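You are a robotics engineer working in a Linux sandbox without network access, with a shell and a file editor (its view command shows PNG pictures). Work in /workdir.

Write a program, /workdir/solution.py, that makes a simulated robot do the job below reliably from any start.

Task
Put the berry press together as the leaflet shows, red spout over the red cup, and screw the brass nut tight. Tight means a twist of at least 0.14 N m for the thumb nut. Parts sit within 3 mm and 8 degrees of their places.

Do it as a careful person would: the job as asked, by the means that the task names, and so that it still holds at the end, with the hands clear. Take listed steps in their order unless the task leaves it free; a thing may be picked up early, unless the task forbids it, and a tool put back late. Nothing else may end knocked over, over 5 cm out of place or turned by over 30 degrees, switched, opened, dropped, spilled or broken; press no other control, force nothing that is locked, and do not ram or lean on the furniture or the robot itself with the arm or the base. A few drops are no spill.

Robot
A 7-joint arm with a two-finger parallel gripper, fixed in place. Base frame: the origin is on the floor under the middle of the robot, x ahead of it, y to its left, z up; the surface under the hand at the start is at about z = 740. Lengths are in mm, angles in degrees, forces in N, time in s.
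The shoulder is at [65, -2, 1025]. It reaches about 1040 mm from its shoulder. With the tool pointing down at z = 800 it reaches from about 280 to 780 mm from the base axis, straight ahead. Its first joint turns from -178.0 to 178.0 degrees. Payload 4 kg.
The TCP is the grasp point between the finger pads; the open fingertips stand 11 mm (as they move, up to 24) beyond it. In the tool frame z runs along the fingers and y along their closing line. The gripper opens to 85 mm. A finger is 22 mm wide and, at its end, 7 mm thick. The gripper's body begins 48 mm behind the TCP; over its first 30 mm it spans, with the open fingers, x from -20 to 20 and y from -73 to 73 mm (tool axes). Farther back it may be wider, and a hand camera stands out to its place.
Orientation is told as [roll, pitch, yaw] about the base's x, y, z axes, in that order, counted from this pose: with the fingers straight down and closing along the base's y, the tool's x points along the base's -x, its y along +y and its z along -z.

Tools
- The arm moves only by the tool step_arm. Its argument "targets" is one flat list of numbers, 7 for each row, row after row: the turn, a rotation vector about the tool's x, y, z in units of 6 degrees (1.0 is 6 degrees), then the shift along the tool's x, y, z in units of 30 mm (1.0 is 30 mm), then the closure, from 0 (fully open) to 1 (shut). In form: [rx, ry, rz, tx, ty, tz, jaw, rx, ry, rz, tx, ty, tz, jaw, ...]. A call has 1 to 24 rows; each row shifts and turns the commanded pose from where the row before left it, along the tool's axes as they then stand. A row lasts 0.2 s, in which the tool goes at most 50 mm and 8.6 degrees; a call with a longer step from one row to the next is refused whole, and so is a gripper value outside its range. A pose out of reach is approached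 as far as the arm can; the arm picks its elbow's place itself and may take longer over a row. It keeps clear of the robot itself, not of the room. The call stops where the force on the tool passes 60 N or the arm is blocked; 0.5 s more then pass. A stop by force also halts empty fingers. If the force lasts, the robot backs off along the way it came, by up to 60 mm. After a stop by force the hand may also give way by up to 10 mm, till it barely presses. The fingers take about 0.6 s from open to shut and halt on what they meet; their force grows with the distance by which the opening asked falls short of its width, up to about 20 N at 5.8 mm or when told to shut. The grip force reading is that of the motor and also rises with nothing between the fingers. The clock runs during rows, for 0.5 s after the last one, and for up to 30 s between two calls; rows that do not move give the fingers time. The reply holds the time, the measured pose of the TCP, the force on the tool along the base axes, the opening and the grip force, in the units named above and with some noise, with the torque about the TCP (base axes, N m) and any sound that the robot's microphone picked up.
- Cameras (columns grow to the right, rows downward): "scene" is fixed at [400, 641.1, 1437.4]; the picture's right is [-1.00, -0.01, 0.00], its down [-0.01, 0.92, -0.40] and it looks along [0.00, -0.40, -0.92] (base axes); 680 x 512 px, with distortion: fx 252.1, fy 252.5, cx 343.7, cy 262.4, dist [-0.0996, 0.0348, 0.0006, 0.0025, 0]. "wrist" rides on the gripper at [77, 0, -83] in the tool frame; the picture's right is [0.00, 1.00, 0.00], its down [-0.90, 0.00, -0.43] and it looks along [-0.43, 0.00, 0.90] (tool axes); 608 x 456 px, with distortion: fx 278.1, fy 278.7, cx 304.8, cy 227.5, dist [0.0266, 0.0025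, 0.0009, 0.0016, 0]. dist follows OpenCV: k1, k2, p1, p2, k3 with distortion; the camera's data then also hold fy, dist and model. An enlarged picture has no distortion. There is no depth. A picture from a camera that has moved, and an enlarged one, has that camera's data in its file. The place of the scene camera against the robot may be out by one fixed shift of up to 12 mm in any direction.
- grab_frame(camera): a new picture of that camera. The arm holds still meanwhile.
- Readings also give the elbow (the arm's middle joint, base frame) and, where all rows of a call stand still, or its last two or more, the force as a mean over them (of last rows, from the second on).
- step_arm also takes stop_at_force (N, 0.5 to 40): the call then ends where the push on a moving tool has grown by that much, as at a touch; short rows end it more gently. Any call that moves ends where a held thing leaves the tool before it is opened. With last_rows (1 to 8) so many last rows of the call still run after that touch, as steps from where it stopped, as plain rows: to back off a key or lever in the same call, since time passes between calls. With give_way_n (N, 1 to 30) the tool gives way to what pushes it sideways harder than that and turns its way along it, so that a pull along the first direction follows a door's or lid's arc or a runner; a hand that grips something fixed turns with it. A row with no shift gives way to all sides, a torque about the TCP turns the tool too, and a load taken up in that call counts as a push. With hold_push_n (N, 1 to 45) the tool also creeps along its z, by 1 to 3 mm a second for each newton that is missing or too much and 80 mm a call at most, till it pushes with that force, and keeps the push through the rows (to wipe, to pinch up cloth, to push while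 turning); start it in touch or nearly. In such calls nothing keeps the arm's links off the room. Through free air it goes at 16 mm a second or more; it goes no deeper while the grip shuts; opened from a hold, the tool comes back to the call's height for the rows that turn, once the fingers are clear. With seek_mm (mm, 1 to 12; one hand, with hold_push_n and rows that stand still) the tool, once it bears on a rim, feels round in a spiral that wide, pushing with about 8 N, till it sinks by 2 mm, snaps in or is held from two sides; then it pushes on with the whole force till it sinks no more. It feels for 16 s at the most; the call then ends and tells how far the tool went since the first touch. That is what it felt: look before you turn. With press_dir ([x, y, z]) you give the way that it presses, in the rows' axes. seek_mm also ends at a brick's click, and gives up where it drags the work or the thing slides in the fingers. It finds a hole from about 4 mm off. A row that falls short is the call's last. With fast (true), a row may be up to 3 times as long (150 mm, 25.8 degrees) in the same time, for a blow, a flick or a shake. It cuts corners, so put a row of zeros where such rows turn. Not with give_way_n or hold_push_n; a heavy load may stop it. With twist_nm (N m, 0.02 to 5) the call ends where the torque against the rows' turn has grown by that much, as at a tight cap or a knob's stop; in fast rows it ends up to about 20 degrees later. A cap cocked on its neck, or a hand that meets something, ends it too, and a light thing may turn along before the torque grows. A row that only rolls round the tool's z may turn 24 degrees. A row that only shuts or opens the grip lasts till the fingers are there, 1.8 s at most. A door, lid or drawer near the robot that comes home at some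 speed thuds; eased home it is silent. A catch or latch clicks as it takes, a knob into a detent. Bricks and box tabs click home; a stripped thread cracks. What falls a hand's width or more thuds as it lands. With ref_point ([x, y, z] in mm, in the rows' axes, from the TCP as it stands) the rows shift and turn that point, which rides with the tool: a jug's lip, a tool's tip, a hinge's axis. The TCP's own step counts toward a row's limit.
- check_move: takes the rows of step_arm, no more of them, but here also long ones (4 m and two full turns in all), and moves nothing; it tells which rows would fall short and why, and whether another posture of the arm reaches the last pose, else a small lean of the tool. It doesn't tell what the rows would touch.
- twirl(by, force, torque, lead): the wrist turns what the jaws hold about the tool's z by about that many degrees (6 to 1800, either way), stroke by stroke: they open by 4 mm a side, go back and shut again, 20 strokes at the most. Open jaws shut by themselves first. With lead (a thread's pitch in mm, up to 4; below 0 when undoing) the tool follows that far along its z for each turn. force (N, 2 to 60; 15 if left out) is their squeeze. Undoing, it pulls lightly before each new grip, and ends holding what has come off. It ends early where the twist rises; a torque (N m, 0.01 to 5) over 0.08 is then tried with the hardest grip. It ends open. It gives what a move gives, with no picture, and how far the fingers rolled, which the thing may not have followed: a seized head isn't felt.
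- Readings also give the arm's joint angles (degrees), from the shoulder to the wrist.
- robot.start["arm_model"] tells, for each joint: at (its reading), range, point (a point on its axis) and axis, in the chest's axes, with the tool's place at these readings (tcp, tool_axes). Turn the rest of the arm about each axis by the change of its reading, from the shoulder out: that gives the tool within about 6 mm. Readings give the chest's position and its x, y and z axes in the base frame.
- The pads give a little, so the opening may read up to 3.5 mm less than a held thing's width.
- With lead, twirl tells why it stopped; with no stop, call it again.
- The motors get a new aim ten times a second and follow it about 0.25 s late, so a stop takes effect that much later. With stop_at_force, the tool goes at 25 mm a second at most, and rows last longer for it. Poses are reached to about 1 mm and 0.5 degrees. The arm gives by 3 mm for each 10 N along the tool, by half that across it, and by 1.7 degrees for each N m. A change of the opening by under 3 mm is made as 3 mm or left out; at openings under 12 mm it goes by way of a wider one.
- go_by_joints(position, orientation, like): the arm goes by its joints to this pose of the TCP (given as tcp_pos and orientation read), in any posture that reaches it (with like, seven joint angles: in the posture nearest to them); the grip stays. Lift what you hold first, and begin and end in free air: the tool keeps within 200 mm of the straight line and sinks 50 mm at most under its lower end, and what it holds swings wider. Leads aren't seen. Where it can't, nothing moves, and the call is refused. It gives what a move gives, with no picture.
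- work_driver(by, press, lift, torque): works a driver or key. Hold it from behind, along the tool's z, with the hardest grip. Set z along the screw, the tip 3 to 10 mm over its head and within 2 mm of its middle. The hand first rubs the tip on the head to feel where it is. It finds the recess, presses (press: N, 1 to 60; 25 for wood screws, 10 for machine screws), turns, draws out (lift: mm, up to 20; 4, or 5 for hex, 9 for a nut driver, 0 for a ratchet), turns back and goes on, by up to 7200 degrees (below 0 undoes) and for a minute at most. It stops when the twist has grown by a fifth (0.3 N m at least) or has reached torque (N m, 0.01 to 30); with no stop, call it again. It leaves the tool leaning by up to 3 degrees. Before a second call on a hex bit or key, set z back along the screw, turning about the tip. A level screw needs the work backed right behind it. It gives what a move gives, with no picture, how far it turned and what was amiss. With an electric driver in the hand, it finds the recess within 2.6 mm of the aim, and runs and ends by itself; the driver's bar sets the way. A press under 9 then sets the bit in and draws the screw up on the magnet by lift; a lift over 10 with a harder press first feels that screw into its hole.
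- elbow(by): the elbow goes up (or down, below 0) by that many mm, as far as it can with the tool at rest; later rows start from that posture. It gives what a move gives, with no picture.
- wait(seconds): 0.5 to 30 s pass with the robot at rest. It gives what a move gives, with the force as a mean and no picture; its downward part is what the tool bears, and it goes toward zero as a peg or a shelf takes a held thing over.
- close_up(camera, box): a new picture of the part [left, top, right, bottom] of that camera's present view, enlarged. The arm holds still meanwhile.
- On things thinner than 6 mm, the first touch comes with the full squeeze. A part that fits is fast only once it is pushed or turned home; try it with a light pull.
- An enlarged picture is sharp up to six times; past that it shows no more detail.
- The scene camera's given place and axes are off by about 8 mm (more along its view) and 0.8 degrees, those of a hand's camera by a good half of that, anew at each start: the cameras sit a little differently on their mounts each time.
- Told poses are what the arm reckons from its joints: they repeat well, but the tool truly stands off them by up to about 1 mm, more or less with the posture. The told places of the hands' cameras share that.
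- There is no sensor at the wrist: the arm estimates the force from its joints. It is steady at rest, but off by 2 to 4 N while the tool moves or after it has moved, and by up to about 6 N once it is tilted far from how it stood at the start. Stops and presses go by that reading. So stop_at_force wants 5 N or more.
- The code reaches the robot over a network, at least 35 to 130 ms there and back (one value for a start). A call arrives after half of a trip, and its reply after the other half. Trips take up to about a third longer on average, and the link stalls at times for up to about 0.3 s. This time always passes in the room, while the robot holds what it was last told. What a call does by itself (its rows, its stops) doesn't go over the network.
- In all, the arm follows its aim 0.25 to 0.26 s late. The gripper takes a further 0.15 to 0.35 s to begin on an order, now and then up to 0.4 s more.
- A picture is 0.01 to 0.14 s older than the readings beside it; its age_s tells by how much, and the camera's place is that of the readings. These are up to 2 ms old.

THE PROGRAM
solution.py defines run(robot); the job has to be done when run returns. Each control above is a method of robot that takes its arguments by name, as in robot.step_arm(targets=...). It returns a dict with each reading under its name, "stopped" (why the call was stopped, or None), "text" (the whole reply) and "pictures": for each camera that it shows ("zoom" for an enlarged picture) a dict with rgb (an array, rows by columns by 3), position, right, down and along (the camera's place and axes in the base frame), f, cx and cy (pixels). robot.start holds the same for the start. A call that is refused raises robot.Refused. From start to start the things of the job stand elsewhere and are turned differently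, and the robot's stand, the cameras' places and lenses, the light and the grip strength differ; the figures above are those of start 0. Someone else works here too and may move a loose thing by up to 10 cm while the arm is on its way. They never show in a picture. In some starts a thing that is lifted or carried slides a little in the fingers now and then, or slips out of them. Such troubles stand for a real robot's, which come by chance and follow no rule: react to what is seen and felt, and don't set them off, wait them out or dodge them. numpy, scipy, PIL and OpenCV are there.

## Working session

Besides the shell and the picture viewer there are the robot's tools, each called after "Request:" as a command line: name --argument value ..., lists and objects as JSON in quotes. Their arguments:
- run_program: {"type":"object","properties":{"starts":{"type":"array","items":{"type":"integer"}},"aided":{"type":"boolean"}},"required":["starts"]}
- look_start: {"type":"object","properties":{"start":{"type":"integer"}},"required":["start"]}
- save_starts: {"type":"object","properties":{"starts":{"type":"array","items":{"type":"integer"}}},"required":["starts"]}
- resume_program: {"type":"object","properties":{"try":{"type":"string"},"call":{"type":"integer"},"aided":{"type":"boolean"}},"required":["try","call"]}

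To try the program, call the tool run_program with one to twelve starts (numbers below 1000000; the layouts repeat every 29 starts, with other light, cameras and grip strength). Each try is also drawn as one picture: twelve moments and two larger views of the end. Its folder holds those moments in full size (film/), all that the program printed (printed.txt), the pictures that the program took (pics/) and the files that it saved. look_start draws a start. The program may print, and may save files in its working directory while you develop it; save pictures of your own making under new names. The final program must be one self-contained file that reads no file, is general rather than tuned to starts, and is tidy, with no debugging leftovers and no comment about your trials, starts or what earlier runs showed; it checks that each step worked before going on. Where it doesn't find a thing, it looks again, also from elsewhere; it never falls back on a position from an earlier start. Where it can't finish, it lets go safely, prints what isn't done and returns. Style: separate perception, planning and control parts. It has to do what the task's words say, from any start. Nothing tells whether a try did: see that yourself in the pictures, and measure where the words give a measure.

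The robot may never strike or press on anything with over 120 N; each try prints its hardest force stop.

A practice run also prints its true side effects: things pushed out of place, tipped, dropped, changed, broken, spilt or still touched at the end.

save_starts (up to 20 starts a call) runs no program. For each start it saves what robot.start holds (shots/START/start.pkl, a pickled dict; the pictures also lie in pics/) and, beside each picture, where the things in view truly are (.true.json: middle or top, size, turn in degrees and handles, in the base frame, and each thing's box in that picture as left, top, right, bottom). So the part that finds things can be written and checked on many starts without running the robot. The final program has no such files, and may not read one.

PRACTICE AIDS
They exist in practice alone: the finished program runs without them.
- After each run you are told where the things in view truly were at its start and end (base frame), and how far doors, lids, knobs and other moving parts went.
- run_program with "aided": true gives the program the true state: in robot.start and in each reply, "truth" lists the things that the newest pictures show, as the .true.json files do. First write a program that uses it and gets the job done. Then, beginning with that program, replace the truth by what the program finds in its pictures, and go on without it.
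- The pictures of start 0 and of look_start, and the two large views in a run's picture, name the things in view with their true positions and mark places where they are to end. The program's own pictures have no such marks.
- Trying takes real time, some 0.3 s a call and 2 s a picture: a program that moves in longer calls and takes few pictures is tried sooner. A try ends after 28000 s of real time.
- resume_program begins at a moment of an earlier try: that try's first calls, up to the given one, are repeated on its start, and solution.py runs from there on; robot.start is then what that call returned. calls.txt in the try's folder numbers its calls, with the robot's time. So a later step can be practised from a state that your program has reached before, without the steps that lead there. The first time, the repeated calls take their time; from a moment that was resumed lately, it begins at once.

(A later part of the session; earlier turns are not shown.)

View /workdir/view/a.jpg

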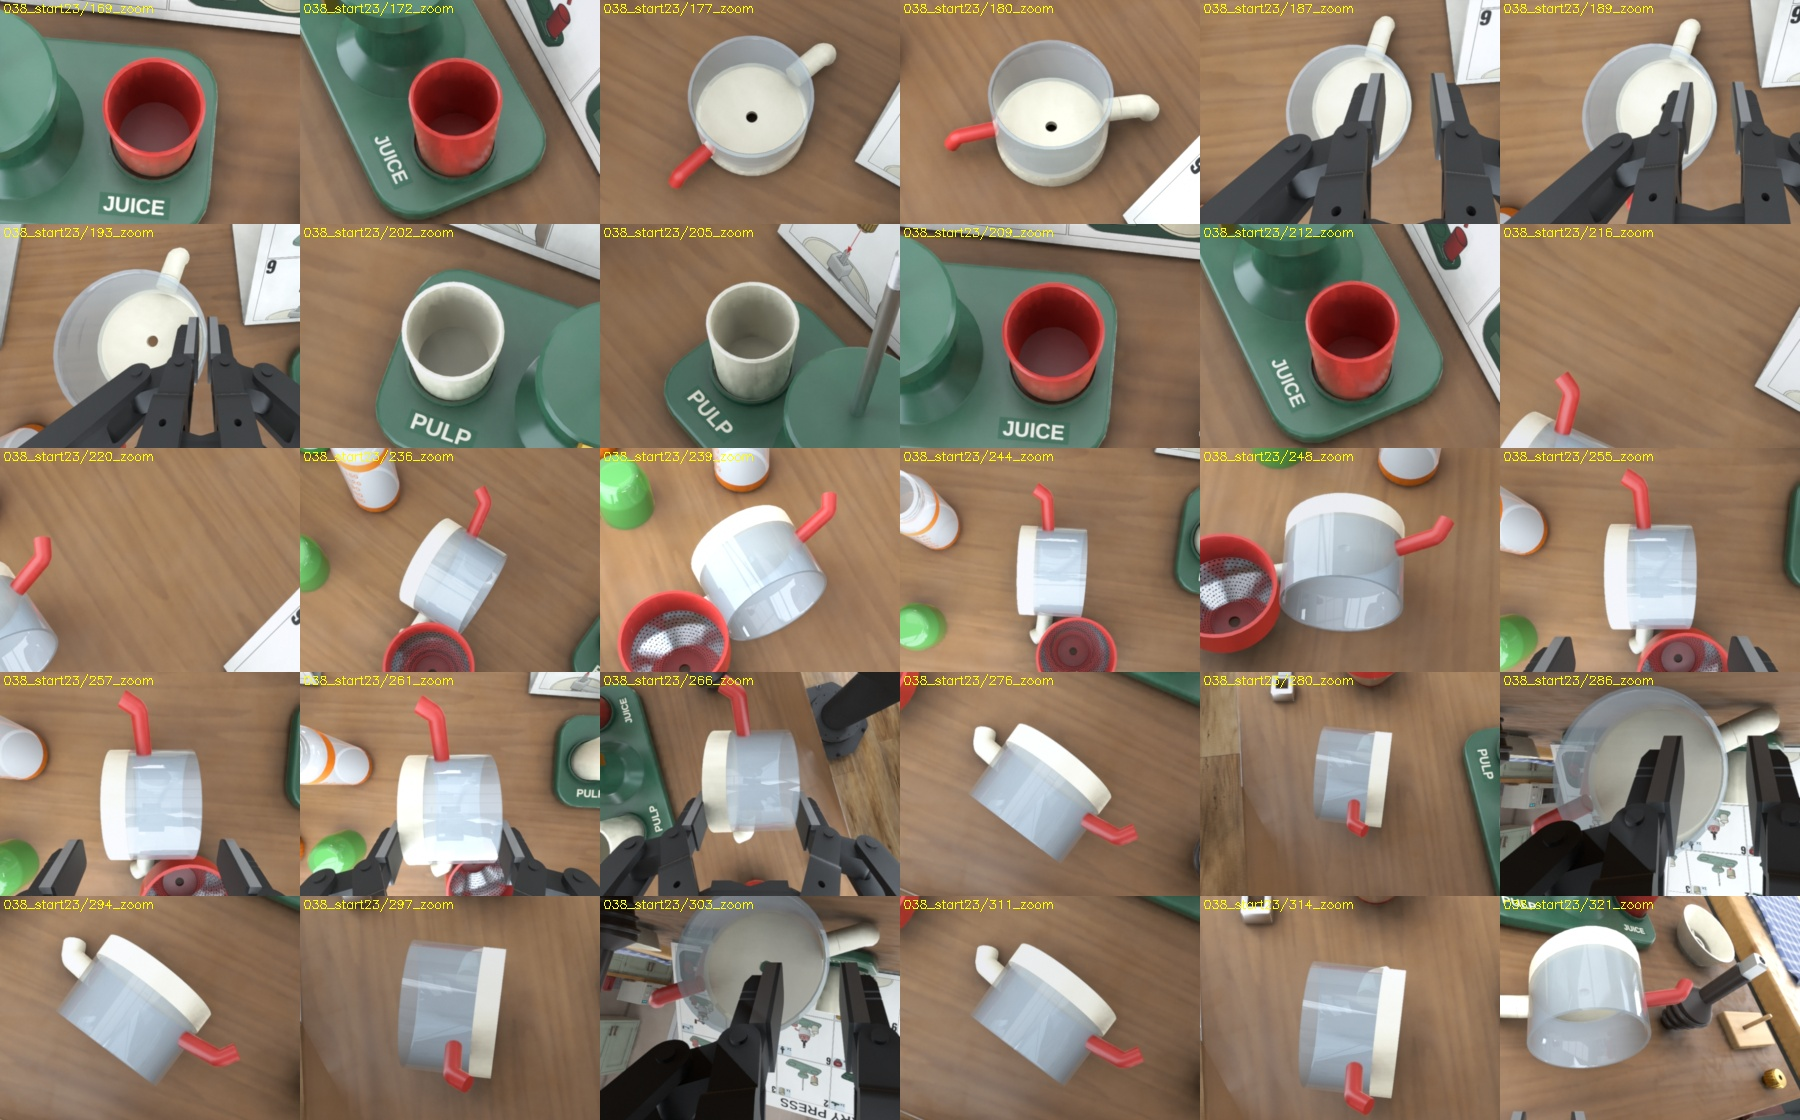

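View /workdir/view/b.jpg

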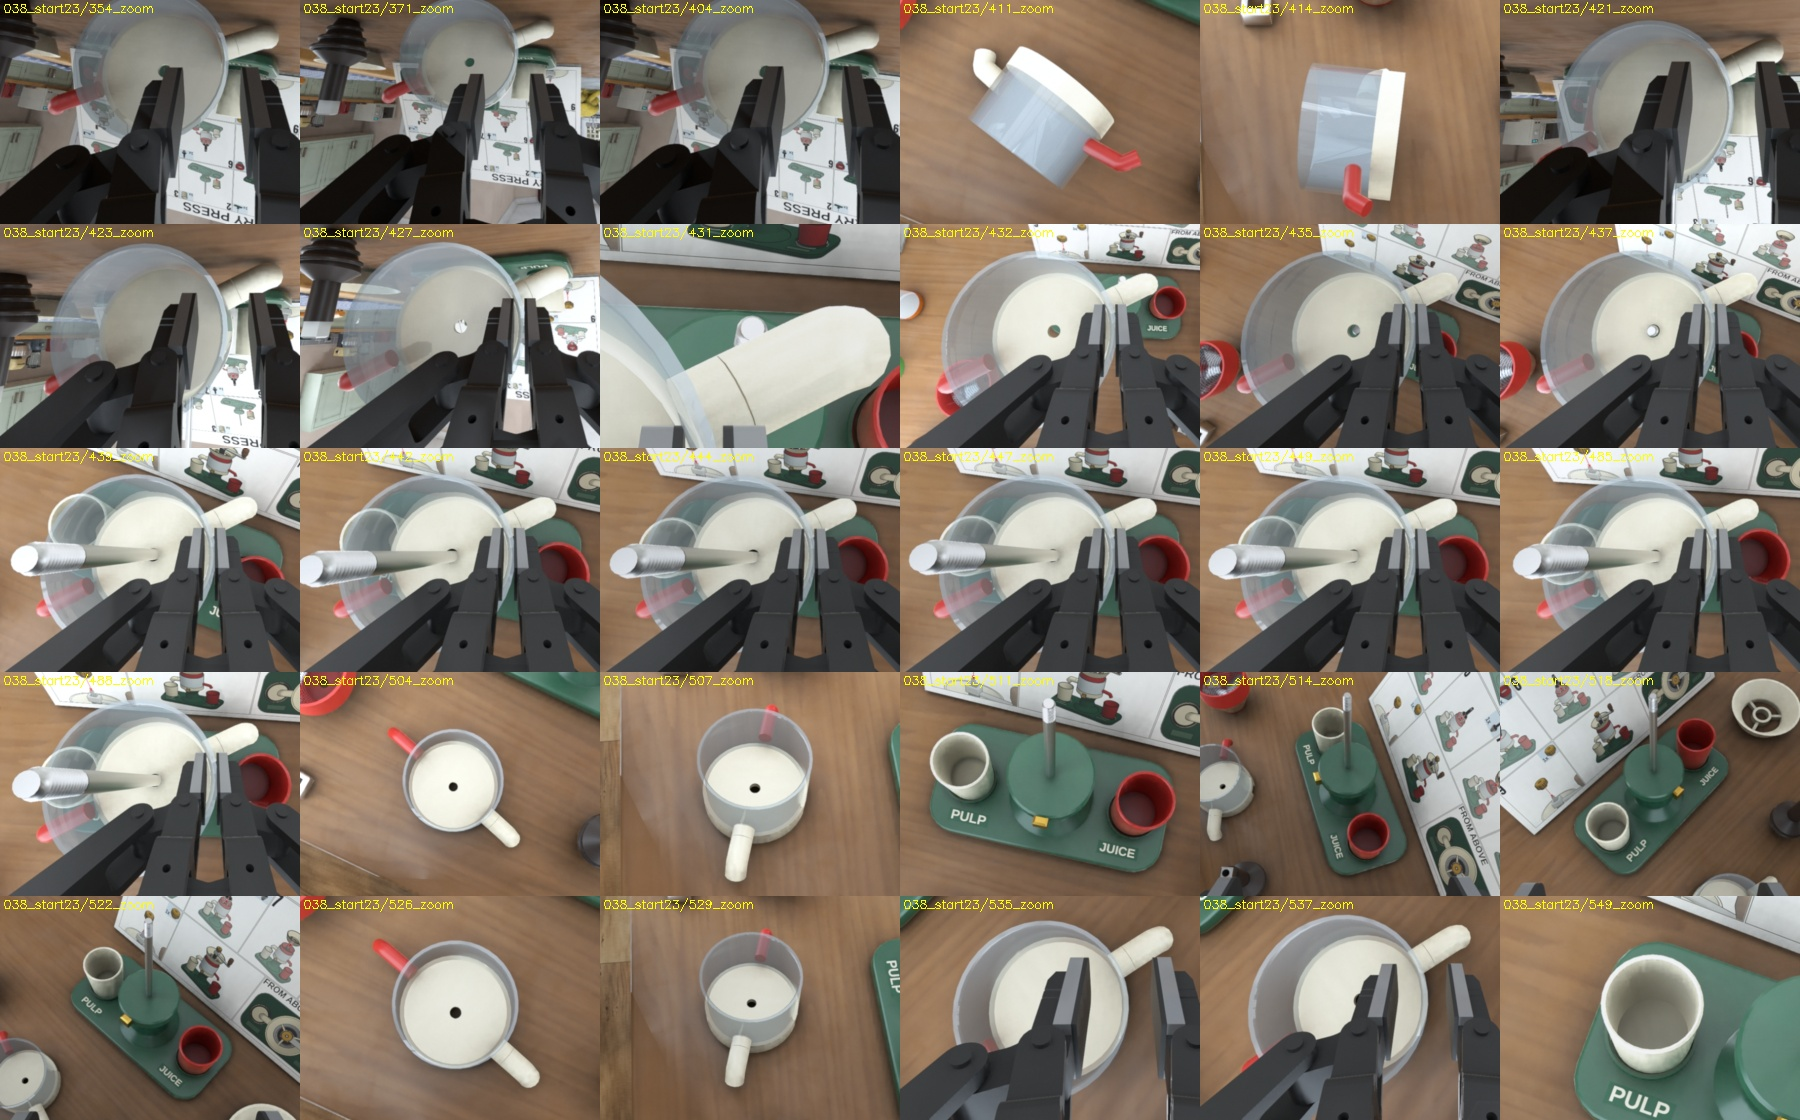

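```bash
cd /workdir; cat src/25_fit.py; cat src/32_detect.py
```

```text
@dataclass
class Fit:
    """A pose, how well its edges (`score`) and colours show in the pictures, and how unlikely it is to stay so."""
    pose: np.ndarray
    score: float
    colour: float = 1.0
    doubt: float = 0.0

    @property
    def quality(self):
        return self.score * self.colour ** 0.25 - self.doubt


def edge_merits(mesh, pose, views, anchor):
    """A function that rates steps (shifts and turns in the frame `anchor`) by the edges they land on."""
    tracks = []
    for view in views:
        points, ways = visible_edges(mesh, pose, view, 260)
        if len(points):
            normals = edge_normals(view, pose, points, ways)[1]
            tracks.append((view, apply(inverse(anchor) @ pose, points), doubled(normals)))

    def merits(steps, blur):
        spins = Rotation.from_rotvec(steps[:, 3:], degrees=True).as_matrix()
        merit = np.zeros(len(steps))
        for view, points, double in tracks:
            pixels = view.project(apply(anchor, points @ spins.transpose(0, 2, 1) + steps[:, None, :3]))
            response = view.sample(view.edge_field(blur * view.scale(anchor[:3, 3])), pixels)
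            merit += np.sum(response * double, axis=(1, 2)) / max(len(points), 100)
        return merit
    return merits


def glance(mesh, pose, views):
    """A quick rating of a pose that may be a few mm out."""
    steps = np.random.default_rng(1).normal(size=(400, 6)) * (2.5, 2.5, 2.5, 0, 0, 0)
    return edge_merits(mesh, pose, views, frame(apply(pose, mesh.faces).mean(axis=(0, 1))))(steps, 1.0).max()


def search_poses(mesh, pose, views, anchor, spread):
    """A few distinct poses that lay the mesh's edges on the pictures' edges.

    The pose is varied in the frame `anchor`, by about `spread` (three shifts, three turns)."""
    rng, merits = np.random.default_rng(1), edge_merits(mesh, pose, views, anchor)
    leaders, width = np.zeros((1, 6)), spread
    for blur in max(spread[:3].max(), 1.5) * np.array([0.45, 0.3, 0.18, 0.1]):
        steps = np.vstack([leaders, leaders[rng.integers(len(leaders), size=800)] + rng.normal(size=(800, 6)) * width])
        leaders, width = steps[np.argsort(-merits(steps, blur))[:25]], width * 0.45
    distinct = []
    for step in leaders:
        if len(distinct) < 2 and all(np.max(np.abs(step - other) / (spread + 1e-6)) > 0.3 for other in distinct):
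            distinct.append(step)
    return [anchor @ twist(step) @ inverse(anchor) @ pose for step in distinct]


class Track:
    """The edges of a mesh that one view shows. As the arm tells its pose only to about a mm, the view
    may see all of them `aside` by a few pixels."""

    def __init__(self, mesh, view):
        self.mesh, self.view, self.aside = mesh, view, np.zeros(2)
        self.points = self.ways = None

    def renew(self, pose):
        """Picks the edge points for this pose; tells whether there are enough."""
        self.points, self.ways = visible_edges(self.mesh, pose, self.view)
        return len(self.points) > 20

    def settle_aside(self, pose):
        """Tries all small shifts for the one that lays most edge points on picture edges."""
        pixels, normals = edge_normals(self.view, pose, self.points, self.ways)
        scale, line = self.view.scale(pose[:3, 3]), np.linspace(-1.8, 1.8, 13)
        shifts, reach = np.array(list(itertools.product(line, line))), int(2.6 * scale) + 1
        strength = edge_profile(self.view, pixels, normals, reach)
        met = np.take_along_axis(strength, np.round(normals @ shifts.T * scale).astype(int) + reach, axis=1)
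        merits = np.mean(met / (met + 6), axis=0) * (1 - np.sum(shifts ** 2, axis=1) / 25)
        self.aside = scale * shifts[np.argmax(merits)]

    def match(self, pose, tolerance):
        """For each edge point: pixel, normal, offset in pixels to the likeliest picture edge, and weight."""
        pixels, normals = edge_normals(self.view, pose, self.points, self.ways)
        sigma = max(tolerance * self.view.scale(pose[:3, 3]), 0.9)
        offsets, weights = edge_candidates(self.view, pixels + self.aside, normals, 2.5 * sigma)
        weights = weights * np.exp(-0.5 * (offsets / sigma) ** 2)
        return pixels, normals, offsets[np.arange(len(offsets)), weights.argmax(axis=1)], weights.max(axis=1)

    def found(self, pose):
        """How well the picture shows each edge point, and its worth: most on the outline, as glare hides the rest."""
        pixels, normals, _, weights = self.match(pose, 0.45)
        body = self.view.silhouette([self.mesh.at(pose)], 0)
        inner = self.view.sample(body, pixels + 3 * normals) * self.view.sample(body, pixels - 3 * normals)
        trust = 1 - min(np.sum((self.aside / self.view.scale(pose[:3, 3])) ** 2) / 25, 1)
        return trust * np.minimum(weights / 0.45, 1), 1 - 0.65 * inner


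def refine_pose(mesh, pose, views, anchor, spread):
    """Least-squares fit of the mesh's edges to those of the pictures."""
    nudges = [anchor @ twist(0.01 * row) @ inverse(anchor) for row in np.eye(6)]
    tracks = [Track(mesh, view) for view in views]
    for count, tolerance in enumerate((1.2, 0.9, 0.7, 0.5, 0.4, 0.3, 0.3)):
        tracks = [track for track in tracks if count % 3 or track.renew(pose)]
        if not tracks:
            return Fit(pose, 0.0)
        matrix = np.diag(np.r_[0.3 / np.maximum(spread, 1e-4) ** 2, np.ones(2 * len(tracks))])
        vector = np.zeros(len(matrix))
        for track, own in zip(tracks, np.arange(6, len(matrix)).reshape(-1, 2)):
            if count == 1 and len(tracks) > 1:
                track.settle_aside(pose)
            pixels, normals, offsets, weights = track.match(pose, tolerance)
            slopes = np.zeros((len(matrix), len(pixels)))
            nudged = np.array([track.view.project(apply(nudge @ pose, track.points)) for nudge in nudges])
            slopes[:6] = np.sum((nudged - pixels) * normals, axis=2) / 0.01
            slopes[own] = normals.T
            matrix += (slopes * weights) @ slopes.T
            vector += (slopes * weights) @ offsets
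            matrix[own, own] += 0.1 * weights.sum()
            vector[own] -= 0.1 * weights.sum() * track.aside
        step = np.linalg.solve(matrix, vector)
        pose = anchor @ twist(np.clip(step[:6], -spread, spread)) @ inverse(anchor) @ pose
        for track, aside in zip(tracks, step[6:].reshape(-1, 2)):
            track.aside += aside
    found, worth = np.hstack([track.found(pose) for track in tracks])
    return Fit(pose, float(np.average(found, weights=worth)))


def fit_pose(mesh, pose, views, anchor, spread):
    starts = [pose] + search_poses(mesh, pose, views, anchor, spread)
    return max((refine_pose(mesh, start, views, anchor, spread) for start in starts), key=lambda fit: fit.score)


# Grades of a fit's quality, and the turns under which a part looks nearly the same.
SURE, GOOD, FAIR, PASSABLE, LIKELY, DOUBTFUL = 0.8, 0.7, 0.67, 0.6, 0.55, 0.4
LOOK_ALIKE_YAWS = {BOWL: (-27, -19, -12, -7, -3, 3, 7, 12, 19, 27), BOARD: (180,)}


class Volume:
    """The colours and edges that the views see through each cell of the space over the table."""

    CELL, LAYER = 4.0, 10.0
    EDGES = (BIRCH + 1, BIRCH + 2)

    def __init__(self, views, centre, half_width, layers=13):
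        line = np.arange(-half_width, half_width, self.CELL)
        x, y = np.meshgrid(centre[0] + line, centre[1] + line)
        self.ground = np.dstack([x, y, np.full_like(x, centre[2])])
        self.channels = np.zeros((layers, *x.shape, self.EDGES[-1] + 1), np.float32)
        seen = np.zeros((layers, *x.shape, 1), np.float32)
        for view in views:
            tints = view.tints[..., :BIRCH + 1].astype(np.float32)
            for layer in range(layers):
                pixels = view.project(self.ground + (layer + 0.5) * self.LAYER * Z)
                shown = cv2.erode(view.sample(view.unscreened, pixels, cv2.BORDER_CONSTANT), None)[..., None]
                edges = edge_map(view.sample(view.smooth, pixels), 60)
                self.channels[layer] += shown * np.dstack([view.sample(tints, pixels), edges])
                seen[layer] += shown
        self.channels /= np.maximum(seen, min(len(views), 2))

    def response(self, points, channel, weights=1.0):
        """The mean of a channel at the points, for each place on the table that they might be moved to."""
        cells = np.round(points[:, :2] / self.CELL).astype(int)
        layers = np.clip(points[:, 2] // self.LAYER, 0, len(self.channels) - 1).astype(int)
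        reach, total = np.abs(cells).max(), 0
        for layer in np.unique(layers):
            kernel = np.zeros((2 * reach + 1,) * 2, np.float32)
            np.add.at(kernel, tuple((cells[:, ::-1] + reach).T), weights * (layers == layer) / len(points))
            total += cv2.filter2D(self.channels[layer, ..., channel], -1, kernel, borderType=cv2.BORDER_CONSTANT)
        return total

    def outline_response(self, mesh):
        """How well edges follow the mesh's outlines as seen from above, for each place on the table."""
        upward = mesh.sides[..., 2] > 0.05
        edges = mesh.edges[upward[:, 0] != upward[:, 1]]
        points, ways = along_edges(edges, np.linalg.norm((edges[:, 1] - edges[:, 0])[:, :2], axis=1), 300)
        normals = doubled(unit(np.cross(ways, Z)))
        return sum(self.response(points, channel, weights) for channel, weights in zip(self.EDGES, normals.T))

    def candidates(self, part, rests, count):
        """The likeliest poses of a part in one of the rests: its colours must fill its shape and end at its outline."""
        best, choice = np.full(self.ground.shape[:2], -1.0), np.zeros(self.ground.shape[:2], int)
        tints = TINT_OF[part.mesh.colours[part.point_faces]]
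        weights = {tint: np.sqrt(np.sum(tints == tint)) for tint in set(tints) - {-1, WOOD}}
        main = max(weights, key=weights.get)
        for index, rest in enumerate(rests):
            points = apply(rest, part.points)
            shown = part.mesh.normals[part.point_faces] @ rest[2, :3] > -0.3
            filled = sum(weights[tint] * self.response(points[shown & (tints == tint)], tint) for tint in weights)
            merit = filled / sum(weights.values()) * (1 + 2 * self.outline_response(part.mesh.at(rest))) \
                - 1.3 * self.response(surroundings(points), main)
            choice[merit > best] = index
            best = np.maximum(best, merit)
        peaks = np.argwhere((best == cv2.dilate(best, np.ones((9, 9), np.uint8))) & (best > 0.05))
        peaks = sorted(map(tuple, peaks), key=lambda cell: -best[cell])[:count]
        return [frame(self.ground[cell]) @ rests[choice[cell]] for cell in peaks]


def surroundings(points):
    """Points on a belt round a shape, a little clear of it as seen from above."""
    belt = (points[:, None] + 10 * circle(1, 0, 8)).reshape(-1, 3)
    return belt[cKDTree(points[:, :2]).query(belt[:, :2])[0] > 7]


def colour_match(part, pose, views):
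    """How well the colours of the part's visible surface agree with the pictures, from 0 to 1."""
    every = max(len(part.points) // 500, 1)
    own, faces = part.points[::every], part.point_faces[::every]
    points, tints, found = apply(pose, own), TINT_OF[part.mesh.colours[faces]], {}
    for view in views:
        eye, pixels = view.pose[:3, 3], view.project(points)
        own_eye = apply(inverse(pose), eye)
        facing = np.sum(unit(own_eye - own) * part.mesh.normals[faces], axis=1) > 0.2
        shown = facing & view.contains(pixels) & (tints >= 0)
        shown[shown] = ~hidden(own[shown], own_eye, [part.mesh]) & ~hidden(points[shown], eye, view.screens)
        for tint in set(tints[shown]):
            found.setdefault(tint, []).extend(view.sample(view.tints[..., tint], pixels[shown & (tints == tint)]))
    weights = [np.sqrt(len(values)) for values in found.values()]
    return float(np.average([np.mean(values) for values in found.values()], weights=weights)) if found else 0.0


def exposure(part, pose, views):
    """The share of the part that no other known thing hides, in the view that shows most of it."""
    points = apply(pose, part.points[::len(part.points) // 60 + 1])
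    return max(1 - hidden(points, view.pose[:3, 3], view.screens).mean() for view in views)


def best_views(views, point, count):
    """The views that show a point largest, well inside the picture and clear of the hand."""
    def worth(view):
        pixel = view.project(point[None])
        return view.scale(point) * view.contains(pixel, 25)[0] * view.sample(view.unscreened, pixel).item() \
            * (unit(point - view.pose[:3, 3]) @ view.pose[:3, 2]) ** 2
    return sorted((view for view in views if worth(view) > 0), key=worth, reverse=True)[:count]


def measure(part, pose, views, slack, lean=0.0, spin=0.0, pivot=None, facing=0.0):
    """Fits a part whose pose may be out by `slack` mm, `lean` degrees of tilt and `spin` of yaw.

    A threefold `slack` runs along the bearing `facing`, across it and upward."""
    slack, lean = np.broadcast_to(slack, 3), 0 if part is FOOT else lean
    pose = twist(untwist(pose))  # keeps rounding errors from growing from fit to fit
    axes = pose if part.is_round and lean else turn(Z, facing)
    anchor = frame(apply(pose, part.middle) if pivot is None else pivot, axes[:3, :3])
    spread = np.r_[slack, lean, lean, 0 if part.is_round and (lean or abs(pose[2, 2]) > 0.99) else spin]
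    fit = fit_pose(part.mesh, pose, views, anchor, spread)
    if spin > 2:
        turned = [fit.pose @ turn(Z, yaw) for yaw in LOOK_ALIKE_YAWS.get(part, ())]
        fit = best_of([fit] + [refine_pose(part.mesh, other, views, anchor, spread) for other in turned])
    return Fit(fit.pose, fit.score / part.clarity, colour_match(part, fit.pose, views))


def remeasure(part, pose, view, slack):
    """Corrects a pose by what one view can tell; a flat view tells nothing of the distance."""
    sight = unit(apply(pose, part.middle) - view.pose[:3, 3])
    slack = (slack, slack, 0) if sight[2] < -0.65 else (0, slack, slack)
    return measure(part, pose, [view], slack, spin=1.5, facing=bearing(sight))


def detect(part, volume, views):
    """Fits at the distinct places where the part may stand or lie, the best first.

    Glare can make a true place look unlikely, so less likely ones are tried until a fit is good."""
    queues = {slope: volume.candidates(part, list(rests), 8 if slope else 24)
              for slope, rests in itertools.groupby(part.rests, key=lambda rest: round(tilt(rest)))}
    fits, distinct = [], []
    for batch in range(4):
        for slope, queue in queues.items():
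            size = 2 if slope else 6
            for pose in queue[batch * size:(batch + 1) * size]:
                near = best_views(views, apply(pose, part.middle), 4)
                if near:
                    fit = measure(part, pose, near, (3, 3, 6), spin=6)
                    discount = 0.08 * (min(len(views), 4) - len(near)) + slope / 1800
                    fits.append(replace(fit, score=fit.score * (1 - discount)))
        if fits and best_of(fits).quality > GOOD:
            break
    for fit in sorted(fits, key=lambda fit: -fit.quality):
        if all(part.distance(fit.pose, other.pose) > 25 for other in distinct):
            distinct.append(fit)
    return distinct


def carve(views, known, centre, half_width):
    """Points on whatever else stands on the table: where hardly any view sees the top or a known mesh."""
    line, heights = np.arange(-half_width, half_width, 6.0), np.arange(6, 290, 8.0)
    cells = np.stack(np.meshgrid(heights, line, line, indexing="ij")[::-1], axis=-1) + centre
    votes = np.zeros((*cells.shape[:-1], 2), np.float32)
    for view in views:
        bare = np.maximum(view.tints[..., WOOD], view.silhouette(known, 3))
        image = np.dstack([1 - bare, np.ones_like(bare)]) * view.unscreened[..., None]
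        for layer, tally in zip(cells, votes):
            tally += view.sample(image, view.project(layer), cv2.BORDER_CONSTANT)
    possible = votes[..., 0] >= 0.75 * votes[..., 1]
    solid = ndimage.binary_opening(possible & (votes[..., 1] > 1.5), np.ones((2, 2, 2)))
    solid = ndimage.binary_propagation(solid & (heights < 25)[:, None, None], mask=solid)
    solid = ndimage.binary_propagation(solid, np.ones((3, 1, 1)), mask=possible)
    return cells[solid & ~ndimage.binary_erosion(solid)]


def orientations(part, pose):
    """Poses about the same middle for all the ways in which the part might lie or lean."""
    spins = part.rests if not part.is_round else [np.eye(4), turn(Y, 180)] + [
        turn(Z, yaw) @ turn(Y, slope) for slope in (25, 45, 67, 90, 112) for yaw in range(0, 360, 30)]
    return [frame(apply(pose, part.middle), spin[:3, :3]) @ frame(-part.middle) for spin in spins]


def best_of(fits):
    return max(fits, key=lambda fit: fit.quality)


def checked_for_hub(fit, views):
    """The nut's faces differ only by the hub, brass on brass; so it is overturned if that fits nearly as well."""
    overturned = measure(NUT, fit.pose @ shift(z=24) @ OVERTURN, views, 1.5, lean=3)
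    return overturned if overturned.quality > fit.quality - 0.055 else fit


def identify(part, pose, views, doubt):
    """Fits a part that is near `pose` but may be turned in any way; the worse the fits, the more ways are tried.

    `doubt` tells how unlikely it is for the part to stay in a pose; a very good fit is believed all the same."""
    def weighed(guess, slack, lean, spin):
        fit = measure(part, guess, views, slack, lean, spin)
        return replace(fit, score=fit.score * ramp(exposure(part, fit.pose, views), 0.1, 0.6), doubt=doubt(fit.pose))

    def belief(fit):
        return fit.quality - tilt(fit.pose) / 3600

    expected = other = weighed(pose, 4, 4, 5)
    if belief(expected) < SURE:
        guesses = sorted(orientations(part, pose), key=lambda guess: -glance(part.mesh, guess, views))
        fits = [weighed(guess, 3, 8, 8) for guess in guesses[:5]]
        if max(map(belief, [expected, *fits])) < FAIR:
            fits += [weighed(guess, 3, 8, 8) for guess in guesses[5:]]
        if part is SIEVE:  # its band fits from either end
            fits += [weighed(fit.pose @ shift(z=106) @ OVERTURN, 3, 6, 6) for fit in (expected, best_of(fits))]
        other = max(fits, key=belief)
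        other = max(other, weighed(other.pose, 1.5, 3, 3), key=belief)
    fit = other if belief(other) > belief(expected) + 0.04 else expected
    fit = replace(fit, doubt=fit.doubt * ramp(fit.quality + fit.doubt, SURE, GOOD))
    return checked_for_hub(fit, views) if part is NUT and tilt(fit.pose) < 50 else fit


def follow_in_hand(part, pose, view, tool):
    """Fits a part that may have slid in the jaws or swung about their closing line, but more likely has not."""
    def tried(guess, slack, lean, spin):
        return measure(part, guess, [view], slack, lean, spin, pivot=tool[:3, 3])

    def better(fit, other, margin):
        return other if other.quality > fit.quality + margin else fit

    fit = better(tried(pose, 0.15, 0.05, 0.05), tried(pose, 1.5, 3, 3), 0.04)
    if fit.quality < SURE:
        fit = better(fit, tried(pose, 5, 10, 8), 0.05)
    if fit.quality < FAIR:
        swung = [tool @ turn(Y, angle) @ inverse(tool) @ pose for angle in (-45, -30, -15, 15, 30, 45)]
        fit = better(fit, best_of(tried(guess, 5, 6, 6) for guess in swung), 0.08)
    return fit
```

```bash
cd /workdir; cat src/20_view.py; sed -n 1,200p src/17_parts.py; cat runs/038_start23/pics/276_zoom.json; cat dev/sv.py | head -40
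```

```text
# ======================================================================================
# Perception
# ======================================================================================

TINT_OF = np.array([GREEN, RED, CREAM, DARK, BRASS, BIRCH, WOOD, CREAM, CREAM, -1])
USUAL_WOOD = (0.26, 0.32, 4.5)


def ramp(value, zero, one):
    return np.clip((value - zero) / (one - zero), 0, 1)


def tint_maps(rgb):
    """How well each pixel matches the colours GREEN to WOOD, from 0 to 1; WOOD is the table top's."""
    r, g, b = np.log(cv2.GaussianBlur(rgb.astype(np.float32), (0, 0), 0.8) + 8).transpose(2, 0, 1)
    warm, yellow = r - g, g - b
    woody = (np.abs(warm - 0.3) < 0.12) & (np.abs(yellow - 0.38) < 0.2)
    wood = [np.median(values[woody]) for values in (warm, yellow, g)] if woody.mean() > 0.1 else USUAL_WOOD
    share = (warm * wood[0] + yellow * wood[1]) / (wood[0] ** 2 + wood[1] ** 2)
    stray = np.hypot(warm - share * wood[0], yellow - share * wood[1])
    light = g - wood[2]
    grey = ramp(share, 0.65, 0.45) * ramp(share, -0.6, -0.4) * ramp(stray, 0.2, 0.13)
    return np.dstack([ramp(warm, -0.08, -0.18) * ramp(yellow, 0.6, 0.45) * ramp(yellow, -0.1, 0),
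                      ramp(warm - 0.6 * yellow, 0.22, 0.38),
                      grey * ramp(light, -0.35, 0.15),
                      grey * ramp(light, 0.25, -0.1),
                      ramp(yellow - warm, 0.2, 0.36) * ramp(warm, -0.1, 0.05),
                      ramp(share, 0.35, 0.55) * ramp(stray, 0.2, 0.14) * ramp(light, 0.2, 0.45),
                      ramp(share, 0.4, 0.6) * ramp(share, 2.1, 1.8) * ramp(stray, 0.15, 0.1)]).astype(np.float16)


def doubled(normals):
    """The (cos, sin) of twice the direction of each flat normal, which is the same for either side of an edge."""
    return np.c_[normals[:, 0] ** 2 - normals[:, 1] ** 2, 2 * normals[:, 0] * normals[:, 1]]


def edge_map(image, faint):
    """For each pixel, the doubled normal of its edge, weakened where the squared contrast is only `faint`."""
    dx, dy = (cv2.Sobel(image, cv2.CV_32F, *order, scale=0.125) for order in ((1, 0), (0, 1)))
    xx, xy, yy = (dx * dx).sum(axis=2), (dx * dy).sum(axis=2), (dy * dy).sum(axis=2)
    return np.dstack([xx - yy, 2 * xy]) / (xx + yy + faint)[..., None]


def along_edges(edges, lengths, count):
    """Points spread evenly over edges that count with these lengths, and the edges' directions there."""
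    marks = np.r_[0, np.cumsum(lengths)]
    spots = np.linspace(0, marks[-1], count + 2)[1:-1]
    index = np.searchsorted(marks, spots) - 1
    ways = edges[index, 1] - edges[index, 0]
    return edges[index, 0] + ways * ((spots - marks[index]) / lengths[index])[:, None], unit(ways)


class View:
    """A picture with its camera; a hand camera's told pose is corrected by the shared `mount`.

    `screens` are meshes that may hide what is looked for, the robot's own hand first."""

    def __init__(self, picture, mount):
        self.rgb = np.asarray(picture["rgb"])
        self.size = np.array(self.rgb.shape[1::-1])
        self.focal = np.array([picture["f"], picture.get("fy", picture["f"])], float)
        self.centre = np.array([picture["cx"], picture["cy"]], float)
        self.distortion = np.array(picture.get("dist", np.zeros(5)), float)
        axes = np.array([picture[key] for key in ("right", "down", "along")], float).T
        self.told = frame(picture["position"], Rotation.from_matrix(axes).as_matrix())
        self.mount, self.screens, self.edge_fields = mount, [], {}
        self.smooth = np.sqrt(cv2.GaussianBlur(self.rgb.astype(np.float32), (0, 0), 0.8) + 8) * 16

    @property
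    def pose(self):
        return self.told @ self.mount

    @cached_property
    def tints(self):
        return tint_maps(self.rgb)

    @cached_property
    def unscreened(self):
        """1 where the picture isn't covered by the robot's own hand."""
        return 1 - self.silhouette(self.screens[:1], 5)

    def edge_field(self, blur):
        """The picture's edge map, spread over about `blur` pixels."""
        level = round(2 * np.log2(max(blur, 0.7)))
        if level not in self.edge_fields:
            field = cv2.GaussianBlur(edge_map(self.smooth, 30), (0, 0), 2 ** (level / 2))
            self.edge_fields[level] = field.astype(np.float16)
        return self.edge_fields[level]

    def silhouette(self, meshes, margin):
        """1 where the meshes lie in the picture, grown by `margin` pixels."""
        mask = np.zeros(self.rgb.shape[:2], np.uint8)
        for mesh in meshes:
            ahead = apply(inverse(self.pose), mesh.faces)[..., 2].min(axis=1) > 10
            for corners in self.project(mesh.faces[ahead]):
                cv2.fillConvexPoly(mask, corners.round().astype(np.int32), 1)
        return cv2.dilate(mask, np.ones((2 * margin + 1,) * 2, np.uint8)).astype(np.float32)

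    def project(self, points, pose=None):
        local = apply(inverse(self.pose if pose is None else pose), points)
        x, y = np.moveaxis(np.clip(local[..., :2] / np.maximum(local[..., 2:], 1.0), -2, 2), -1, 0)
        k1, k2, p1, p2, _ = self.distortion
        r2 = x * x + y * y
        gain = 1 + k1 * r2 + k2 * r2 * r2
        bent = [x * gain + 2 * p1 * x * y + p2 * (r2 + 2 * x * x), y * gain + 2 * p2 * x * y + p1 * (r2 + 2 * y * y)]
        return np.stack(bent, axis=-1) * self.focal + self.centre

    def rays(self, pixels):
        """The directions of these pixels in the camera's own frame."""
        matrix = np.array([[self.focal[0], 0, self.centre[0]], [0, self.focal[1], self.centre[1]], [0, 0, 1]])
        flat = cv2.undistortPoints(np.asarray(pixels, float).reshape(-1, 1, 2), matrix, self.distortion)[:, 0]
        return unit(np.c_[flat, np.ones(len(flat))])

    def contains(self, pixels, margin=2):
        return np.all((pixels >= margin) & (pixels < self.size - 1 - margin), axis=-1)

    def scale(self, point):
        """Pixels per mm at a point."""
        return self.focal[0] / max((point - self.pose[:3, 3]) @ self.pose[:3, 2], 1.0)

    def sample(self, image, pixels, border=cv2.BORDER_REPLICATE):
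        grid = pixels.astype(np.float32).reshape(len(pixels), -1, 2)
        values = cv2.remap(np.asarray(image, np.float32), grid, None, cv2.INTER_LINEAR, borderMode=border)
        return values.reshape(pixels.shape[:-1] + image.shape[2:])


def hidden(points, eye, meshes):
    """Which points lie behind an opaque face of the meshes, seen from the eye."""
    rays = (points - eye).astype(np.float32)
    result = np.zeros(len(points), bool)
    for mesh in meshes:
        corners = mesh.faces - eye
        depth = np.sum(corners[:, 0] * mesh.normals, axis=1)
        front = (depth < 0) & (mesh.colours != CLEAR)
        corners, depth = corners[front], depth[front].astype(np.float32)
        walls = np.cross(corners, np.roll(corners, -1, axis=1)).astype(np.float32)
        behind = rays @ mesh.normals[front].T.astype(np.float32) < depth - 0.3
        for k in range(4):
            behind &= rays @ walls[:, k].T <= 0
        result |= behind.any(axis=1)
    return result


def visible_edges(mesh, pose, view, count=500):
    """Points on the creases and outlines that the view shows, and their directions (own frame)."""
    eye = view.pose[:3, 3]
    own_eye = apply(inverse(pose), eye)
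    facing = np.einsum("ijk,ik->ij", mesh.sides, own_eye - mesh.edges.mean(axis=1)) > 0
    edges = mesh.edges[(facing[:, 0] != facing[:, 1]) | (mesh.creased & facing.any(axis=1))]
    ends = view.project(apply(pose, edges))
    lengths = np.linalg.norm(ends[:, 1] - ends[:, 0], axis=1) * view.contains(ends, -view.size[0] / 3).any(axis=1)
    points, ways = along_edges(edges, lengths, min(count, int(lengths.sum() / 2)))
    world = apply(pose, points)
    keep = view.contains(view.project(world), 4) & ~hidden(points, own_eye, [mesh]) & ~hidden(world, eye, view.screens)
    return points[keep], ways[keep]


def edge_normals(view, pose, points, ways):
    """Where edge points lie in the picture, and the normals of their edges there."""
    pixels = view.project(apply(pose, points))
    along = unit(view.project(apply(pose, points + 0.2 * ways)) - pixels)
    return pixels, along[:, ::-1] * (1, -1)


def edge_profile(view, pixels, normals, reach):
    """The strength of the edges that cross each normal, from -reach to reach pixels."""
    steps = np.arange(-reach - 1, reach + 2)[None, :, None]
    along = normals[:, None, ::-1] * (1, -1)
    line = pixels[:, None] + steps * normals[:, None]
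    colours = sum(view.sample(view.smooth, line + k * along) for k in (-3, -1.5, 0, 1.5, 3)) / 5
    return np.linalg.norm(colours[:, 2:] - colours[:, :-2], axis=2) / 2


def edge_candidates(view, pixels, normals, reach, count=4):
    """Offsets along each normal of its strongest edges, and their weights from 0 to 1."""
    strength = edge_profile(view, pixels, normals, int(reach) + 2)
    left, middle, right = strength[:, :-2], strength[:, 1:-1], strength[:, 2:]
    peaks = np.where((middle > left) & (middle >= right) & (middle > 1.5), middle, 0)
    offsets = np.arange(middle.shape[1]) - middle.shape[1] // 2 \
        + 0.5 * (left - right) / np.minimum(left - 2 * middle + right, -1e-6)
    best = np.argsort(-peaks, axis=1)[:, :count]
    peaks = np.take_along_axis(peaks, best, axis=1)
    return np.take_along_axis(offsets, best, axis=1), peaks / (peaks + 6)


class Part:
    """A kind of thing: its shape, the ways it can rest on the table, and how clearly its edges show."""

    def __init__(self, name, mesh, is_round, lies=(), clarity=1.0):
        self.name, self.mesh, self.is_round, self.clarity = name, mesh, is_round, clarity
        self.points, self.point_faces = mesh.scatter(3.0)
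        self.middle = (self.points.min(axis=0) + self.points.max(axis=0)) / 2
        self.radius = np.linalg.norm(self.points - self.middle, axis=1).max()
        self.rests = []
        for lie in (np.eye(4), *lies):
            lie = lie @ frame(-self.middle)
            lie = shift(z=-apply(lie, self.points)[:, 2].min()) @ lie
            yaws = [0] if is_round and abs(lie[2, 2]) > 0.99 else range(0, 360, 15)
            self.rests += [turn(Z, yaw) @ lie for yaw in yaws]

    def distance(self, pose, other):
        return float(np.linalg.norm(apply(pose, self.middle) - apply(other, self.middle)))

    def is_turned_alike(self, pose, other):
        return (angle_between(pose[:3, 2], other[:3, 2]) if self.is_round else separation(pose, other)[1]) < 25


FOOT = Part("foot", foot_shape(), False)
BOARD = Part("drying board", board_shape(), False)
PULP_CUP = Part("pulp cup", cup_shape(CREAM), True, [turn(Y, 87), OVERTURN], clarity=0.95)
JUICE_CUP = Part("juice cup", cup_shape(RED), True, [turn(Y, 87), OVERTURN])
BOWL = Part("bowl", bowl_shape(), False, [turn(X, 90), turn(X, -90), OVERTURN], clarity=0.9)
SIEVE = Part("sieve", sieve_shape(), True, [turn(Y, 61), turn(Y, 90), OVERTURN], clarity=0.95)
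AUGER = Part("auger", auger_shape(), True, [turn(Y, 67), turn(Y, 109)])
HOPPER = Part("hopper", hopper_shape(), True, [turn(Y, 58), turn(Y, 88), OVERTURN])
CRANK = Part("crank", crank_shape(), False, [turn(X, 90), turn(X, -90), turn(Y, 159)])
NUT = Part("nut", nut_shape(), True, [turn(Y, 90), OVERTURN], clarity=1.1)
ROD = Part("rod", rod_shape(ROD_TOP - 25), True)
SQUARE = Part("auger's square", square_shape(), False)
CUPS = (PULP_CUP, JUICE_CUP)
{"position": [220.8, 461.9, 1173.9], "right": [0.9283, -0.372, 0.0045], "down": [-0.371, -0.9245, 0.0869], "along": [-0.0282, -0.0823, -0.9962], "f": 971.0, "cx": 289.9, "cy": 456.0, "age_s": 0.024}import glob,json,pickle,time,sys
for f in sorted(glob.glob('/workdir/src/[0-5]*.py')): exec(open(f).read())
CAM=frame((76.8,0,-82.5),Rotation.from_matrix(np.array([[0,1,0],[-.9028,0,-.43],[-.43,0,.9028]]).T).as_matrix())
def pic(f):
    d=json.load(open(f[:-4]+'.json')); d['rgb']=cv2.imread(f)[...,::-1].copy(); return d
def survey(s,run='017',n=9):
    mount=np.eye(4); vs=[]
    for f in sorted(glob.glob(f'/workdir/runs/{run}_start{s}/pics/*_wrist.png'))[1:n+1]:
        v=View(pic(f),mount); v.tool=v.told@inverse(CAM); v.screens=[hand_shape(85)[0].at(v.tool)]; vs.append(v)
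    return vs,mount,json.load(open(f'/workdir/runs/{run}_start{s}/truth.json'))
SHAPES={'berry press foot':foot_shape(),'pulp cup':cup_shape(CREAM),'juice cup':cup_shape(RED),'press bowl':bowl_shape(),'cone sieve':sieve_shape(),'auger':auger_shape(),'hopper':hopper_shape(),'berry press crank':crank_shape(),'thumb nut':nut_shape()}
def true_pose(t):
    return shift(t['centre'][0],t['centre'][1],t['foot_top_z'][0])@turn(Z,t['yaw'])@shift({'berry press crank':-42,'press bowl':2,'auger':-1}.get(t['name'],0))
STARTS=[0,1,2,3,4,5,6,7,8,9,11,12]
def overlay(v,items,k=1.5):
    im=cv2.resize(v.rgb[...,::-1],None,fx=k,fy=k,interpolation=cv2.INTER_CUBIC)
    for mesh,pose in items:
        p,w=visible_edges(mesh,pose,v,600)
        for u in ((v.project(apply(pose,p))+0.5)*k-0.5).round().astype(int): im[u[1]:u[1]+1,u[0]:u[0]+1]=(255,0,255)
    return im
PARTS={'berry press foot':FOOT,'drying board':BOARD,'pulp cup':PULP_CUP,'juice cup':JUICE_CUP,'press bowl':BOWL,'cone sieve':SIEVE,'auger':AUGER,'hopper':HOPPER,'berry press crank':CRANK,'thumb nut':NUT}
MOUNTS=pickle.load(open('/workdir/dev/mounts.pkl','rb'))
ALL={p.name:p for p in (*PARTS.values(),ROD,SQUARE)}
def record(run,k):
    """A traced fit: its dict with real Views."""
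    d=pickle.load(open(f'/workdir/runs/{run}/o{k:03d}.pkl','rb')); fs=[f for f in sorted(glob.glob(f'/workdir/runs/{run}/pics/*.png'),key=lambda f:int(f.split('/')[-1].split('_')[0])) if '/000_' not in f]
    d['part']=ALL[d['part']]; w=World(740); w.poses={ALL[n]:q for n,q in d['world'].items()}; vs=[]
    for i,T,op in d['views']:
        v=View(pic(fs[i-1]),d['mount']); v.screens=[hand_shape(min(op+1,85))[0].at(T)]+w.meshes(d['pose'],d['part']); v.tool=T; v.file=fs[i-1]; vs.append(v)
    d['views']=vs; d['world']=w; d['tag']=glob.glob(f'/workdir/runs/{run}/o{k:03d}_*.jpg')[0].split('_',4)[-1][:-4] if True else ''
    return d
```

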